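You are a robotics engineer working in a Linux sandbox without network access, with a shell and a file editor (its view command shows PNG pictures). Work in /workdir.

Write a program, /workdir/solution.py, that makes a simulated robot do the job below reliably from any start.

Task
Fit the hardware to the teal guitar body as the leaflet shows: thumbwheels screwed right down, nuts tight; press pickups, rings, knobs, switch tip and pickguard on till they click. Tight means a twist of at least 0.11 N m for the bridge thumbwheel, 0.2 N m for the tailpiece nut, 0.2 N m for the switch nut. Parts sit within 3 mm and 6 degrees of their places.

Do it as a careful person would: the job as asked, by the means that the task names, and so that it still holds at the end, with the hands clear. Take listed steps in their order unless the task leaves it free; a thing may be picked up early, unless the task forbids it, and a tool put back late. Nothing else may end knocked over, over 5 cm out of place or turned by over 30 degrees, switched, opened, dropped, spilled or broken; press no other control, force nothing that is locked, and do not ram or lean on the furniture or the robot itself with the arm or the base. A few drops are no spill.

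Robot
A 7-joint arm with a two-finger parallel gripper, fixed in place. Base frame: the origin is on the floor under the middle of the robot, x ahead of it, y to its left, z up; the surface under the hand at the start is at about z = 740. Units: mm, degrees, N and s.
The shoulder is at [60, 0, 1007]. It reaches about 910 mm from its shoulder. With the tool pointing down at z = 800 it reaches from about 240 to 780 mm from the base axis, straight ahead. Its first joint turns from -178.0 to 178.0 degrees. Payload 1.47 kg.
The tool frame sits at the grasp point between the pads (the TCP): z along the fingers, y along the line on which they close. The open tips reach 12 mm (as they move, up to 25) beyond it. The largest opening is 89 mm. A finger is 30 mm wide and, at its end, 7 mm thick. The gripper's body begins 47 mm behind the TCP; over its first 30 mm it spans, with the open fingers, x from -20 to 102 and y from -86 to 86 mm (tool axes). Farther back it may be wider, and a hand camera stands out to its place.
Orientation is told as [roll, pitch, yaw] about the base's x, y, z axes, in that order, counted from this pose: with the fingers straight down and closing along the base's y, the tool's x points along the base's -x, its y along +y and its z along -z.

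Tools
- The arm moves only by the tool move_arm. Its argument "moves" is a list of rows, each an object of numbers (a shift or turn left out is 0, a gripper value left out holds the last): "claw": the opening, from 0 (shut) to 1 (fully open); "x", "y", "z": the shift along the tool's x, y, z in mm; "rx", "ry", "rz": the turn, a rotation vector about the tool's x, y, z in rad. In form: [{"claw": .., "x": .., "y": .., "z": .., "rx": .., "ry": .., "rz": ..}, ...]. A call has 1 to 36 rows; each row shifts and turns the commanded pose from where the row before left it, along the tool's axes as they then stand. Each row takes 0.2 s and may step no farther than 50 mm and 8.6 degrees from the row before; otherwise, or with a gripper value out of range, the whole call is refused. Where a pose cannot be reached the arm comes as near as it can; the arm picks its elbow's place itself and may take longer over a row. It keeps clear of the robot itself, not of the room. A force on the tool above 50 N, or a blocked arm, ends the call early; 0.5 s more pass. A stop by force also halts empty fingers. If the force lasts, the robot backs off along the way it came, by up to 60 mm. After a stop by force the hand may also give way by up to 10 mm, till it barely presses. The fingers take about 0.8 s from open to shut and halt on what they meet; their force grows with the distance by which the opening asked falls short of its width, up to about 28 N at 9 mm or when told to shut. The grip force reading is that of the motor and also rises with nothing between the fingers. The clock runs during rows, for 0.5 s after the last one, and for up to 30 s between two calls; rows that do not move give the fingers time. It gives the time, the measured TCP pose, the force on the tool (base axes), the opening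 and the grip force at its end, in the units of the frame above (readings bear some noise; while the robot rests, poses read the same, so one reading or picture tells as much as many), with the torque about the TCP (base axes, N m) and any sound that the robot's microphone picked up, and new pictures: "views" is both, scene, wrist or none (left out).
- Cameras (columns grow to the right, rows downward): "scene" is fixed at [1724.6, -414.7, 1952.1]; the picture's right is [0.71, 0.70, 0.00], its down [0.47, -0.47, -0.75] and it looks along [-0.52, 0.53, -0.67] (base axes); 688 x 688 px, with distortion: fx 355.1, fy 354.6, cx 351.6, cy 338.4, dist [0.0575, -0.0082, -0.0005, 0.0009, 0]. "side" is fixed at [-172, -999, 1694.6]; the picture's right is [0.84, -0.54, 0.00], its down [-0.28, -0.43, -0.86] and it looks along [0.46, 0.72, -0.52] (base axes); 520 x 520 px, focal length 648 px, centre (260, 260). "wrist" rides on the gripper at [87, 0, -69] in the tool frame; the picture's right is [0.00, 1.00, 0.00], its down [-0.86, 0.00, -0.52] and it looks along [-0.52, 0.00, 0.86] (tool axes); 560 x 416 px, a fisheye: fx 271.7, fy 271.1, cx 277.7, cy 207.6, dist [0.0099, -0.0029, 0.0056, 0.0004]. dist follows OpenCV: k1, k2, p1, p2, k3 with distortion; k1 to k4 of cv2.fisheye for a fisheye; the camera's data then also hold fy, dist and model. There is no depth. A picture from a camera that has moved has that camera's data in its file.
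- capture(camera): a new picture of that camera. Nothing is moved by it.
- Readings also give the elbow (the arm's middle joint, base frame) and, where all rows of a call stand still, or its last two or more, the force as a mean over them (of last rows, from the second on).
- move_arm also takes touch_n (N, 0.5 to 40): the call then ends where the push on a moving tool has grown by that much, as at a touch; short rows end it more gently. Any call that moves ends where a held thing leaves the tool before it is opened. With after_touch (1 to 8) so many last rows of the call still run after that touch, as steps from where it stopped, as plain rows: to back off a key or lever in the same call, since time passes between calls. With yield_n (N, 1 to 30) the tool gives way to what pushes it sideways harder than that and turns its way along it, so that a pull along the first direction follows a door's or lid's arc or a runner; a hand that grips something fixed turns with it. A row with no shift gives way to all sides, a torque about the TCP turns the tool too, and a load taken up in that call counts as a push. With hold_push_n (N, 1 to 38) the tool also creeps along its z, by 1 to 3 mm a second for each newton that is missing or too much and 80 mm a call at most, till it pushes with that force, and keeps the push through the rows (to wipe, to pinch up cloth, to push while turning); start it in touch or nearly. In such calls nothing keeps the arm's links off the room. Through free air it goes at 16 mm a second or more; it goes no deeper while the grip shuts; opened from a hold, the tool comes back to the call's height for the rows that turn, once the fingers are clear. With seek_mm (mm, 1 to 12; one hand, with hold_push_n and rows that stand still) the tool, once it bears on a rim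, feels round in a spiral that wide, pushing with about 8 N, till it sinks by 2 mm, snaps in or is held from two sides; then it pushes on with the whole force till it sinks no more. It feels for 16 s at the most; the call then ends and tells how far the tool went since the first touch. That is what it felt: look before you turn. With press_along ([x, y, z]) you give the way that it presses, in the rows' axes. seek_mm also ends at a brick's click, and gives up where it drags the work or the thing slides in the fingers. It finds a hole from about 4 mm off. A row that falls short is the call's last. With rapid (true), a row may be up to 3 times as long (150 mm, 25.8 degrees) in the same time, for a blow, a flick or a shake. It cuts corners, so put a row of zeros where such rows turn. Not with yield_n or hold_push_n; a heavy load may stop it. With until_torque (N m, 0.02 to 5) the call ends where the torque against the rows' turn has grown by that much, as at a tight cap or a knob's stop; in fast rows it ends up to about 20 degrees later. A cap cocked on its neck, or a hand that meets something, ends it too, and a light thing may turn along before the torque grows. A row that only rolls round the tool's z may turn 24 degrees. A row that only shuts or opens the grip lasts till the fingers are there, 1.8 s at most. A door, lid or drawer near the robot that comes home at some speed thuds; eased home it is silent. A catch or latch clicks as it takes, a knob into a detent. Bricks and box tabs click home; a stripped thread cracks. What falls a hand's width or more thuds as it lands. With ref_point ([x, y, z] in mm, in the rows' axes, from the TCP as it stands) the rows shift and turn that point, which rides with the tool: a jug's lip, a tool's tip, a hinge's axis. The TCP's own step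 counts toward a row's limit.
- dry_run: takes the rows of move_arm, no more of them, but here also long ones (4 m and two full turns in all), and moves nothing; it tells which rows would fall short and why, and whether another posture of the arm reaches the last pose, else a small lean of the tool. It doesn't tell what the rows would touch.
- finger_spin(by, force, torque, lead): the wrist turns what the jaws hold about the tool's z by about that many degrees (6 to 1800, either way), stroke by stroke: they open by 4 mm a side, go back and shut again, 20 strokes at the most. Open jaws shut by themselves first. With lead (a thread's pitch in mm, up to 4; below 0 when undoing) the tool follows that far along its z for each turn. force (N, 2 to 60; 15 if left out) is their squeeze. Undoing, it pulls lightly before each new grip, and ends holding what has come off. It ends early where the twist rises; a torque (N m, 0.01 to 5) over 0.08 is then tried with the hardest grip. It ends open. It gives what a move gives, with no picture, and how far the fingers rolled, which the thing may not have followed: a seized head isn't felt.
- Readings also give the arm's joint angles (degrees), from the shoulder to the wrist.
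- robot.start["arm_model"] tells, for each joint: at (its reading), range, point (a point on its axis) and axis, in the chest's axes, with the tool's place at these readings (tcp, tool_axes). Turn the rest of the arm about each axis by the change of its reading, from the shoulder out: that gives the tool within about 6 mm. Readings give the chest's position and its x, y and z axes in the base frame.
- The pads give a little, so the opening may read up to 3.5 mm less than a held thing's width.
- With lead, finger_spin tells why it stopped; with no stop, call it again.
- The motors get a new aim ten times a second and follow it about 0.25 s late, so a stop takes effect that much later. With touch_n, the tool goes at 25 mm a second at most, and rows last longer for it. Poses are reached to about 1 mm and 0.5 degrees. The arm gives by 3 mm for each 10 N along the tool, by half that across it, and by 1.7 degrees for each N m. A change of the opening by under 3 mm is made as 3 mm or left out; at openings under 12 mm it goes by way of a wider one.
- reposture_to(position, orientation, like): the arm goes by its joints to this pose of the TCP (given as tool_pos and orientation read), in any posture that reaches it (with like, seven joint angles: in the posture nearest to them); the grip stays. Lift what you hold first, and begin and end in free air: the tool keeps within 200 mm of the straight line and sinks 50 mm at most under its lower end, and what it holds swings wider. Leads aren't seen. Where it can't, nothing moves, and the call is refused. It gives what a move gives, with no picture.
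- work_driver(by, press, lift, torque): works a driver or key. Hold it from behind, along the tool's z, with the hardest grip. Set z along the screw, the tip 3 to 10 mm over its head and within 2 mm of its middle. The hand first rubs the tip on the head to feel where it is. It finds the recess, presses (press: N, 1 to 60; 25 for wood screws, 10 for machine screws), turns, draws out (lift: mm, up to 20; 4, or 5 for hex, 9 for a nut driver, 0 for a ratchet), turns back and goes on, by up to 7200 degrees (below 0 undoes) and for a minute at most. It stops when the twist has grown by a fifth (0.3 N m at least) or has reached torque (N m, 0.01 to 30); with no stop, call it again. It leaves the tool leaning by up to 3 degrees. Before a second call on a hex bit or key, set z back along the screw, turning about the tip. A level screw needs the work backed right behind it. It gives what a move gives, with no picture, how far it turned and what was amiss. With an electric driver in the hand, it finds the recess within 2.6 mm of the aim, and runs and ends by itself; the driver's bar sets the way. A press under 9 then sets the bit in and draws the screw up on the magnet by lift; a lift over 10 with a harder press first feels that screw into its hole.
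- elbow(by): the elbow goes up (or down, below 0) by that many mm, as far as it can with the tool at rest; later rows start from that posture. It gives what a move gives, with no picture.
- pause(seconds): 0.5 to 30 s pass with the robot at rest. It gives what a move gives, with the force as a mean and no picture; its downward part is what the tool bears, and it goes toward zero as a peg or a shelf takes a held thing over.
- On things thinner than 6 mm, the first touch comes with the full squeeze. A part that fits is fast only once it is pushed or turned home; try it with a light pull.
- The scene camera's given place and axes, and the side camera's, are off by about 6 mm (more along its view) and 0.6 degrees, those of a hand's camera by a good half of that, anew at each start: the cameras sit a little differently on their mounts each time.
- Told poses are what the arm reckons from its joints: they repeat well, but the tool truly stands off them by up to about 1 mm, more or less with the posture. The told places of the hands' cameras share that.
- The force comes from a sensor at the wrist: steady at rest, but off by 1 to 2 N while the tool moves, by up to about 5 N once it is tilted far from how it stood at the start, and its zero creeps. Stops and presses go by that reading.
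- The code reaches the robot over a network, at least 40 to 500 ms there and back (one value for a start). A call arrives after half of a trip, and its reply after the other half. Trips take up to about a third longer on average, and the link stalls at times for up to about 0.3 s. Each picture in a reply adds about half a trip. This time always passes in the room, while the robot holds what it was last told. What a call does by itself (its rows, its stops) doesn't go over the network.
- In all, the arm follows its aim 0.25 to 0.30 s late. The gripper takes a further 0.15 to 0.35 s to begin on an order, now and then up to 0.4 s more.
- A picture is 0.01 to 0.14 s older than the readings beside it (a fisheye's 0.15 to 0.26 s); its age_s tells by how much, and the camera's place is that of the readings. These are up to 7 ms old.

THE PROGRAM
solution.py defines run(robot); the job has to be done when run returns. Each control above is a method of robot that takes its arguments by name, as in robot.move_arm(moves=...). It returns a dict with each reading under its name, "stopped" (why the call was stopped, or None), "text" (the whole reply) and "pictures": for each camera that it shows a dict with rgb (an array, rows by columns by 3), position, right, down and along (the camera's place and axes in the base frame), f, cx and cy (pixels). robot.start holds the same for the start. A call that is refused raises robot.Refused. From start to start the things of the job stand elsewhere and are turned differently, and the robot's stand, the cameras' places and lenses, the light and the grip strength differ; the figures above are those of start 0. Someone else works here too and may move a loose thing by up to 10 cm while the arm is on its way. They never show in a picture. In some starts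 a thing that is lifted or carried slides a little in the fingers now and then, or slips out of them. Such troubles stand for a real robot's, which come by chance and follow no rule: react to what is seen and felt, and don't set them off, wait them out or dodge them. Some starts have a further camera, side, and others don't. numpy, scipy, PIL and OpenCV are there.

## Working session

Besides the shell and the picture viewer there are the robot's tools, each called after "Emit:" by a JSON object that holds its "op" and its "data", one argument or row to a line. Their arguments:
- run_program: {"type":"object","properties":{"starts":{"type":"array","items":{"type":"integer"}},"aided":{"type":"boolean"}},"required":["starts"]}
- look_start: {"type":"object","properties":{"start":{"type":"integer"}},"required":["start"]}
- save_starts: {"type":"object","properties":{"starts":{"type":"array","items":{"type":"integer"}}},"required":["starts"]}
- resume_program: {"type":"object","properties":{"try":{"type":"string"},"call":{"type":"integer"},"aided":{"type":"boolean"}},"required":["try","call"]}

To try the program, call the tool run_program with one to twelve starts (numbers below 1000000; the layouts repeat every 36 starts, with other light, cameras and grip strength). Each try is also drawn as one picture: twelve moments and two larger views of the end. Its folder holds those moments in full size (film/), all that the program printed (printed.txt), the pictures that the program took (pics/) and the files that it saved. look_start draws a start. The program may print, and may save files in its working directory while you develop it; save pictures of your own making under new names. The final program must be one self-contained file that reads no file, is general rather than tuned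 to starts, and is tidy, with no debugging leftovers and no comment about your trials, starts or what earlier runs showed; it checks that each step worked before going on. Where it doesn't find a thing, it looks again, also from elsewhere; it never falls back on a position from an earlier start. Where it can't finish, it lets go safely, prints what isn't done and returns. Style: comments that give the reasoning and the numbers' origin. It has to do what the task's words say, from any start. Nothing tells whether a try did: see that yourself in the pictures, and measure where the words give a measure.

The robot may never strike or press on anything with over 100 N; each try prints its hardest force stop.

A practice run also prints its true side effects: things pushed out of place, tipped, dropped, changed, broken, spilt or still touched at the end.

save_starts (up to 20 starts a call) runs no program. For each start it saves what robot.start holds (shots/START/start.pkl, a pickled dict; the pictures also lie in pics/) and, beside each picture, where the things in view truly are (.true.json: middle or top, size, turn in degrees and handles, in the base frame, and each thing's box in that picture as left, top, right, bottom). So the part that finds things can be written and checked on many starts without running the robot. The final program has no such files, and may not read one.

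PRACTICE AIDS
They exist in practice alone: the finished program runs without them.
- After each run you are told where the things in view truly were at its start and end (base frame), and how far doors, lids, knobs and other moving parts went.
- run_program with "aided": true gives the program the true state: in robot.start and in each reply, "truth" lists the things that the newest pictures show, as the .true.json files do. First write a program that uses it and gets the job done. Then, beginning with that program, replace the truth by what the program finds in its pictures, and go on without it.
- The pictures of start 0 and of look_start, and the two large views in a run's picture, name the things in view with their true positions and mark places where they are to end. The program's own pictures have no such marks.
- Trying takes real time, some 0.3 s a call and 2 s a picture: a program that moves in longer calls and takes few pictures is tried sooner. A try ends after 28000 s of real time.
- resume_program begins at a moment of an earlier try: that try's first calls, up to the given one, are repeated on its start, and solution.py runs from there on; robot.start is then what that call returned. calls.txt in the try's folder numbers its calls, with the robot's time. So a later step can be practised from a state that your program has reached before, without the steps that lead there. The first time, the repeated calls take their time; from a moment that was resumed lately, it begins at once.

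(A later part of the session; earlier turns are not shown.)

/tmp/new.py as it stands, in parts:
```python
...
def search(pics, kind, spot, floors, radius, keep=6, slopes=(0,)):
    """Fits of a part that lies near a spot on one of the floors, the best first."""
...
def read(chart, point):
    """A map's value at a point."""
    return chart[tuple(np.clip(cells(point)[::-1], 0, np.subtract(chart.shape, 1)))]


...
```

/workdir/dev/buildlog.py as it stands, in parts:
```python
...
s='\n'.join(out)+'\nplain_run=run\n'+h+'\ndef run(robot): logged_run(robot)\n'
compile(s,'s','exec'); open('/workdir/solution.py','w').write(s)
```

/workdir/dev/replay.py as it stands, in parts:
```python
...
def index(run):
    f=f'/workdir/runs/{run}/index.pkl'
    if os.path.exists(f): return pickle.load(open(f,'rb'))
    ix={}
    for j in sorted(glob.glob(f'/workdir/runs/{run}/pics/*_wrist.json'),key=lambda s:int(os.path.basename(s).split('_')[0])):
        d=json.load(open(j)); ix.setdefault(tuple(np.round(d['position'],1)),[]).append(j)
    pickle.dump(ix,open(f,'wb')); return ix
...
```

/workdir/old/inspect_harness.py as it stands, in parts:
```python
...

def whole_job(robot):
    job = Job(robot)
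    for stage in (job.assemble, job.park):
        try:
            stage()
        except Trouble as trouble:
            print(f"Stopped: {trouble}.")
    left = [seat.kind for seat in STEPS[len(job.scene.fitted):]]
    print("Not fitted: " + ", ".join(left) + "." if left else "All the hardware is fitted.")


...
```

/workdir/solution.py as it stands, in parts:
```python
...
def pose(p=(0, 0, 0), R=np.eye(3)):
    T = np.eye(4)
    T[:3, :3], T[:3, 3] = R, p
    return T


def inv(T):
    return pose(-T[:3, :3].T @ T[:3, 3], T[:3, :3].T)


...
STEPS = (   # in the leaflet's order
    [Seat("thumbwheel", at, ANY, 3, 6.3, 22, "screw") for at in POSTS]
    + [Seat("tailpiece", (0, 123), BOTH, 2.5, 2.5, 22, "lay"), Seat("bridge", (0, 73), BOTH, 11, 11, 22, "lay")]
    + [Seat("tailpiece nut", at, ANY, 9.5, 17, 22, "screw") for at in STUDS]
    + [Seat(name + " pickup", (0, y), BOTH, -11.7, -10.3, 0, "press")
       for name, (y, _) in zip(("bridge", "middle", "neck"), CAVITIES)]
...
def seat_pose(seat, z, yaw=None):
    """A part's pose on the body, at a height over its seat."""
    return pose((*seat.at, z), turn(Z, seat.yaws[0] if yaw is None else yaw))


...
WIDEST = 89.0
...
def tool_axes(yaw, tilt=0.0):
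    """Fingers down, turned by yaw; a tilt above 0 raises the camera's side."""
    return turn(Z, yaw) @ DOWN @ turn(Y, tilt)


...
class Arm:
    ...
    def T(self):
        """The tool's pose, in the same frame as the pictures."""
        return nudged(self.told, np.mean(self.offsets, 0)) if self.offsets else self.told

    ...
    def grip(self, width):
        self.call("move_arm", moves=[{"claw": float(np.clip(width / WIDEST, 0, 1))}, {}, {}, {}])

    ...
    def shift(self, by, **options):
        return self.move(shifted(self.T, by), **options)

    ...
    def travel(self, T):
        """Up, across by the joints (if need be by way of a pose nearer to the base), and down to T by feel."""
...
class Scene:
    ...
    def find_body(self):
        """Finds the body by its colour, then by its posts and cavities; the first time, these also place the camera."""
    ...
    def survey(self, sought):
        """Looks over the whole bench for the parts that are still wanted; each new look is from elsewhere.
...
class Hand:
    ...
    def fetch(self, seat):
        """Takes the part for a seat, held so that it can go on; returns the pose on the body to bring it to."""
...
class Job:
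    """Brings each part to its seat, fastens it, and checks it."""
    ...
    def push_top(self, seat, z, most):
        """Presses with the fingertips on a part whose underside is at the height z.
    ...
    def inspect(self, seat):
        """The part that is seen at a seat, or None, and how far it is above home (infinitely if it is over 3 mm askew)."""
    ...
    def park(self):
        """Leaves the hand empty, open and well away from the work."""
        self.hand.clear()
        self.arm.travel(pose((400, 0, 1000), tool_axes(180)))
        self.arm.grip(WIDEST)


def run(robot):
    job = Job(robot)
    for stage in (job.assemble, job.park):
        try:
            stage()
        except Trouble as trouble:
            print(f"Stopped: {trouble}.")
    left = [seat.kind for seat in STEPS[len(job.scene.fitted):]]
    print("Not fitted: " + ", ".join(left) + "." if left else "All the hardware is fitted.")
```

```bash
cd /workdir; python - <<'E'
import glob,re
for f in sorted(glob.glob('runs/0[23]*/log.txt')):
    t=open(f).read()
    if '===== pickguard' not in t: continue
    s=t[t.index('===== pickguard'):]
    L=[l for l in s.split('\n') if re.search('heard|seek|sought|TROUBLE',l)]
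    snaps=[re.search(r'F=\[(.*?)\]',l).group(1).split()[2] for l in L if 'snap' in l and 'F=' in l]
    odd=len(L)>1 or (snaps and float(snaps[0])<12)
    print(f[5:18],snaps,end='\n' if odd else ' | ')
    if odd:
        for l in L[:8]: print('      ',l[:190])
E
```

```text
021_start468/ ['30.7']
       #3983 t7304 TROUBLE dropped on purpose
       #4053 t7430 TROUBLE the fingers didn't close on the pickguard's sides
       #4075 t7476 TROUBLE the fingers didn't close on the pickguard's sides
       #4140 t7597 TROUBLE the fingers didn't close on the pickguard's sides
       #4205 t7721 TROUBLE the fingers didn't close on the pickguard's sides
       #4270 t7846 TROUBLE the fingers didn't close on the pickguard's sides
       #4335 t7963 TROUBLE the fingers didn't close on the pickguard's sides
       #4405 t8098 TROUBLE the part slipped out of the fingers
021_start469/ ['32.6']
       #6709 t10559 TROUBLE dropped on purpose
       #6814 t10709 move_arm p=[525.8 -183.1 820.8] F=[-6.9 1.5 32.6] w=0.0 heard: snap
021_start470/ ['25.9']
       #3698 t5520 TROUBLE dropped on purpose
       #3795 t5654 move_arm p=[535.2 -68.3 820.3] F=[-6.0 1.4 25.9] w=0.0 heard: snap
021_start471/ ['23.7']
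       #3823 t6174 TROUBLE dropped on purpose
       #3923 t6322 move_arm p=[584.4 -68.1 820.6] F=[-4.5 2.7 23.7] w=0.0 heard: snap
021_start473/ ['30.8']
       #6550 t12502 TROUBLE the pickguard can't be taken as it lies
       #6568 t12539 TROUBLE the pickguard can't be taken as it lies
       #6586 t12576 TROUBLE the pickguard can't be taken as it lies
       #6655 t12717 TROUBLE dropped on purpose
       #6755 t12877 move_arm p=[486.2 -104.8 820.8] F=[-7.6 -0.4 30.8] w=0.0 heard: snap
021_start475/ []
       #4481 t7011 TROUBLE dropped on purpose
       #4548 t7114 TROUBLE the fingers didn't close on the pickguard's sides
       #4568 t7156 TROUBLE the fingers didn't close on the pickguard's sides
       #4630 t7250 TROUBLE the fingers didn't close on the pickguard's sides
       #4682 t7317 TROUBLE the pickguard can't be taken as it lies
       #4733 t7400 TROUBLE the pickguard can't be taken as it lies
       #4784 t7478 TROUBLE the pickguard can't be taken as it lies
       #4835 t7561 TROUBLE the pickguard can't be taken as it lies
021_start476/ []
       #3076 t5458 TROUBLE dropped on purpose
       #3196 t5668 TROUBLE the fingers didn't close on the pickguard's sides
       #3216 t5706 TROUBLE the fingers didn't close on the pickguard's sides
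       #3278 t5816 TROUBLE the fingers didn't close on the pickguard's sides
       #3340 t5923 TROUBLE the fingers didn't close on the pickguard's sides
       #3402 t6033 TROUBLE the fingers didn't close on the pickguard's sides
       #3464 t6140 TROUBLE the fingers didn't close on the pickguard's sides
       #3526 t6246 TROUBLE the fingers didn't close on the pickguard's sides
021_start477/ ['27.1']
       #3912 t6693 TROUBLE dropped on purpose
       #4011 t6826 move_arm p=[519.9 -160.6 820.3] F=[-7.1 2.1 27.1] w=0.0 heard: snap
021_start478/ ['25.3']
       #3816 t6751 TROUBLE dropped on purpose
       #3966 t6988 move_arm p=[538.1 -113.0 820.6] F=[-6.2 1.5 25.3] w=0.0 heard: snap
021_start488/ ['34.7']
       #2941 t5326 TROUBLE dropped on purpose
       #3055 t5494 TROUBLE the body isn't found
       #3127 t5611 seek (-79.4 -95.2 10.5 -1.1 0.5 89.9) [-0.5 -0.7 6.7]
       #3147 t5642 move_arm p=[543.8 -113.7 820.4] F=[-7.3 0.8 34.7] w=0.0 heard: snap
021_start497/ []
       #5779 t9581 TROUBLE dropped on purpose
       #5846 t9693 TROUBLE the fingers didn't close on the pickguard's sides
       #5866 t9728 TROUBLE the fingers didn't close on the pickguard's sides
       #6084 t10111 TROUBLE the hand met something on its way down
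       #6153 t10235 TROUBLE the fingers didn't close on the pickguard's sides
021_start501/ ['25.2']
       #3136 t6146 TROUBLE dropped on purpose
       #3236 t6275 move_arm p=[458.3 -154.7 820.2] F=[-5.2 1.7 25.2] w=0.0 heard: snap
023_start541/ []
       #76 t134 TROUBLE dropped on purpose
       #148 t234 TROUBLE dropped on purpose
       #207 t310 TROUBLE the pickguard can't be taken as it lies
       #261 t394 TROUBLE the pickguard can't be taken as it lies
       #329 t504 TROUBLE dropped on purpose
       #398 t597 TROUBLE the fingers didn't close on the pickguard's sides
       #462 t687 TROUBLE the fingers didn't close on the pickguard's sides
       #528 t781 TROUBLE dropped on purpose
023_start542/ ['0.7', '27.4']
       #115 t204 TROUBLE dropped on purpose
       #184 t299 TROUBLE dropped on purpose
       #255 t395 TROUBLE dropped on purpose
       #325 t500 TROUBLE the fingers didn't close on the pickguard's sides
       #394 t602 TROUBLE dropped on purpose
       #461 t696 move_arm p=[536.1 -61.5 812.2] F=[-3.0 0.6 0.7] w=41.9 heard: snap
       #464 t701 TROUBLE the pickguard is stuck
       #532 t791 move_arm p=[536.9 -61.5 812.5] F=[2.4 1.3 -0.4] w=43.2 heard: pop
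024_start552/ ['23.3'] | 024_start554/ ['30.4'] | 024_start556/ ['25.2'] | 024_start557/ ['29.4'] | 024_start559/ ['25.4'] | 024_start560/ ['30.8']
       #1047 t2360 TROUBLE the pickguard is no longer where it was
       #1155 t2518 move_arm p=[541.2 -114.4 820.5] F=[-6.6 4.7 30.8] w=0.0 heard: snap
024_start561/ ['29.8'] | 024_start562/ ['23.6'] | 024_start563/ ['20.1'] | 029_start563/ ['24.3'] | 029_start590/ ['25.4'] | 029_start630/ ['22.2'] | 029_start666/ ['23.6']
       #240 t612 seek (-78.7 -94.9 11.5 -0.9 0.7 90.2) [-0.8 -1.2 4.3]
       #260 t644 move_arm p=[535.4 -17.6 820.4] F=[-5.8 0.3 23.6] w=0.0 heard: snap
030_start1001 ['30.6']
       #1323 t2805 seek (-78.7 -94.2 10.6 -0.4 0.1 88.4) [-0.7 -1.2 5.2]
       #1344 t2836 move_arm p=[535.4 -17.1 820.7] F=[-10.1 -0.4 30.6] w=0.0 heard: snap
030_start1005 ['22.0'] | 030_start1032 ['20.2']
       #1121 t2410 seek (-78.8 -93.6 10.6 0.2 1.2 88.8) [-0.4 -0.4 6.0]
       #1139 t2437 move_arm p=[535.0 -66.4 820.7] F=[-6.3 1.0 20.2] w=0.0 heard: snap
030_start1033 ['34.7'] | 030_start1035 ['21.8'] | 030_start1036 ['28.9']
       #994 t2260 seek (-80.7 -93.9 10.2 -0.3 0.8 89.6) [0.1 -0.2 5.6]
       #1016 t2294 move_arm p=[535.0 -67.1 820.4] F=[-7.6 0.3 28.9] w=0.0 heard: snap
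030_start1038 ['29.5'] | 030_start1039 ['24.6'] | 030_start1040 ['23.8']
       #1041 t2620 seek (-82.1 -93.3 10.9 -0.4 0.3 89.2) [0.0 -0.1 6.3]
       #1060 t2653 move_arm p=[536.9 -70.2 820.5] F=[-6.7 1.0 23.8] w=0.0 heard: snap
031_start1009 ['26.0'] | 031_start1011 ['24.7'] | 031_start1012 ['32.3'] | 031_start1014 ['22.9'] | 031_start1016 ['29.4']
       #1126 t2722 seek (-80.9 -94.3 10.5 0.1 0.6 88.6) [-1.9 -1.1 4.2]
       #1147 t2758 move_arm p=[534.3 -67.4 820.3] F=[-10.8 0.9 29.4] w=0.0 heard: snap
031_start1017 ['31.4'] | 031_start1019 ['28.3'] | 031_start1044 ['25.9'] | 031_start1046 ['32.7'] | 031_start1049 ['20.7'] | 031_start1051 ['35.2'] | 031_start1054 ['20.2']
       #1109 t2495 seek (-80.4 -93.4 10.6 0.1 0.2 89.7) [-0.4 -0.8 3.1]
       #1128 t2525 move_arm p=[536.8 -115.4 820.6] F=[-5.7 0.1 20.2] w=0.0 heard: snap
```

```bash
cd /workdir; python - <<'E'
s=open('/workdir/old/solution_b036.py').read()
s=s.replace('def run(robot):','def whole_job(robot):')+'''

def run(robot):
    if robot.start["time_s"] < 100:
        return whole_job(robot)
    job = Job(robot); arm, scene, hand = job.arm, job.scene, job.hand
    arm.shift(90 * Z); arm.travel(pose((393, -30, 1056), tool_axes(0))); arm.grip(WIDEST)
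    scene.fitted = [(s.kind, seat_pose(s, s.z)) for s in STEPS[:-1]]
    scene.find_body()
    seat = STEPS[-1]

    def tell(when):
        part, above = job.inspect(seat)
        off = inv(scene.B @ seat_pose(seat, seat.z)) @ part.T if part else None
        print(when, "NOT SEEN" if part is None else "off %s axis %s yaw %.1f q %.2f" % (
            off[:3, 3].round(1).tolist(), off[:3, 2].round(2).tolist(), np.degrees(np.arctan2(off[1, 0], off[0, 0])), part.quality))
        return part

    plain = arm.call
    def call(name, **arguments):
        reply = plain(name, **arguments)
        for line in reply["text"].splitlines():
            if line.startswith("heard"):
                print("  ", line, "at", np.round(arm.T[:3, 3], 1), "force", np.round(arm.force, 1))
        return reply
    arm.call = call
    tell("before")
    arm.clicked = False
    job.push_top(seat, seat.on, 47)
    print("clicked", arm.clicked)
    part = tell("after")
    scene.survey("pickguard"); scene.stale = False
    scene.loose = [part]
    try:
        hand.fetch(seat)
        print("it came up")
    except Trouble as trouble:
        print(trouble)
    job.park()
'''
open('/workdir/solution.py','w').write(s)
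E
```

```text
(no output)
```

Emit:
{"op": "resume_program", "data": {
  "try": "036_start2070",
  "call": 1285
}}

```text
start 2070: the program ran to its end; ended at 3095 s after 111 calls; force stops 0; side effects: none; picture: runs/038_start2070/film.png
truly, at the start (base frame, mm): guitar body middle [609.0, 73.0, 777.0], turned -90.0 degrees; guitar bridge middle [633.0, 455.0, 755.0], turned 0.0 degrees; tailpiece middle [670.0, 380.0, 756.0], turned 0.0 degrees; control plate middle [718.0, 415.0, 757.0], turned -90.0 degrees; bridge thumbwheel middle [485.0, 477.0, 752.0], turned -90.0 degrees; bridge thumbwheel middle [485.0, 415.0, 752.0], turned -90.0 degrees; tailpiece nut middle [575.0, 521.0, 751.0], turned -25.0 degrees; tailpiece nut middle [591.0, 415.0, 754.0], turned -90.0 degrees; neck pickup middle [360.0, -360.0, 753.0], turned 101.0 degrees; middle pickup middle [438.0, -186.0, 754.0], turned 180.0 degrees; bridge pickup middle [494.0, -256.0, 761.0], turned 93.0 degrees; pickup ring middle [611.0, -184.0, 752.0], turned 110.0 degrees; pickup ring middle [612.0, -320.0, 752.0], turned -90.0 degrees; switch nut middle [472.0, 307.0, 749.0], turned 128.0 degrees; switch tip middle [641.0, 363.0, 754.0], turned 75.0 degrees; dome knob middle [526.0, 454.0, 757.0], turned 144.0 degrees
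truly, at the end (base frame, mm): guitar body middle [607.0, 72.0, 777.0], turned -90.0 degrees; guitar bridge middle [611.0, 148.0, 802.0], turned -90.0 degrees; tailpiece middle [611.0, 197.0, 795.0], turned 90.0 degrees; control plate middle [518.0, 125.0, 785.0], turned -91.0 degrees; bridge thumbwheel middle [649.0, 148.0, 791.0], turned -97.0 degrees; bridge thumbwheel middle [575.0, 149.0, 791.0], turned 114.0 degrees; tailpiece nut middle [653.0, 198.0, 800.0], turned -88.0 degrees; tailpiece nut middle [571.0, 199.0, 800.0], turned 111.0 degrees; neck pickup middle [611.0, -14.0, 786.0], turned -90.0 degrees; middle pickup middle [611.0, 43.0, 786.0], turned 90.0 degrees; bridge pickup middle [611.0, 100.0, 785.0], turned -91.0 degrees; pickup ring middle [611.0, 100.0, 789.0], turned 89.0 degrees; pickup ring middle [611.0, -14.0, 789.0], turned 89.0 degrees; switch nut middle [517.0, 61.0, 791.0], turned 108.0 degrees; switch tip middle [517.0, 61.0, 812.0], turned 68.0 degrees; dome knob middle [518.0, 113.0, 800.0], turned -167.0 degrees
before off [-1.2, -0.1, 0.3] axis [-0.01, 0.03, 1.0] yaw 0.5 q 0.73
   heard: snap at [533.4 -17.1 819.8] force [-1.4 -1.   1. ]
clicked True
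after off [-1.2, 0.1, 0.8] axis [-0.0, 0.03, 1.0] yaw 0.2 q 0.74
   heard: pop at [531.8 -17.5 814.7] force [-3.9 -0.5 -1.6]
it came up
```

```bash
cd /workdir; cp solution.py old/pull_harness.py; cp old/solution_b036.py solution.py; cmp solution.py runs/036_start2070/solution.py && echo restored; d=$(ls -d runs/038*); echo $d; diff <(head -1285 $d/calls.txt) <(head -1285 runs/036_start2070/calls.txt) | head -3; paste <(sed -n '400p;800p;1200p;1281,1285p' $d/calls.txt) <(sed -n '400p;800p;1200p;1281,1285p' runs/036_start2070/calls.txt)
```

```text
restored
runs/038_start2070
400 1035.2 s move_arm	400 1035.2 s move_arm
800 1881.1 s move_arm	800 1881.1 s move_arm
1200 2731.1 s reposture_to	1200 2731.1 s reposture_to
1281 2868.6 s move_arm	1281 2868.6 s move_arm
1282 2869.8 s move_arm	1282 2869.8 s move_arm
1283 2887.4 s move_arm	1283 2887.4 s move_arm
1284 2889.8 s move_arm	1284 2889.8 s move_arm
1285 2891.6 s move_arm	1285 2891.6 s move_arm
```

```bash
cd /workdir; cmp solution.py runs/036_start2073/solution.py && echo "identical to the file of the last batch"; python -c "import ast;ast.parse(open('solution.py').read())" && wc -l solution.py; grep -n "^import\|^from" solution.py | tr '\n' ';'; echo; grep -nEi "open\(|imread|imwrite|pickle|truth|whole_job|debug|trial|earlier run|start [0-9]" solution.py; echo "slips:"; grep -c "slipped out" runs/036_*/printed.txt | sed 's#runs/036_start##; s#/printed.txt##' | tr '\n' ' '; echo; grep -l "All the hardware is fitted" runs/036_*/printed.txt | wc -l
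```

```text
identical to the file of the last batch
2053 solution.py
11:import collections;12:import functools;13:import itertools;14:import re;16:import cv2;17:import numpy as np;18:from scipy import ndimage;19:from scipy.linalg import block_diag;20:from scipy.spatial import ConvexHull;21:from scipy.spatial.distance import cdist;22:from scipy.spatial.transform import Rotation;
slips:
2059:1 2063:1 2064:0 2065:0 2066:0 2067:2 2068:0 2069:0 2070:2 2071:0 2072:5 2073:3 
12
```

```bash
cd /workdir && cmp solution.py old/solution_b036.py && echo identical && wc -l solution.py && python3 -c "import ast;ast.parse(open('solution.py').read());print('parses')" && grep -nE "open\(|pickle|truth|imwrite|np\.save|np\.load|\.save\(" solution.py | head; grep -nE "^(import|from) " solution.py; ls
```

```text
identical
2053 solution.py
parses
11:import collections
12:import functools
13:import itertools
14:import re
16:import cv2
17:import numpy as np
18:from scipy import ndimage
19:from scipy.linalg import block_diag
20:from scipy.spatial import ConvexHull
21:from scipy.spatial.distance import cdist
22:from scipy.spatial.transform import Rotation
dev
old
pics
runs
shots
solution.py
start0
v
```

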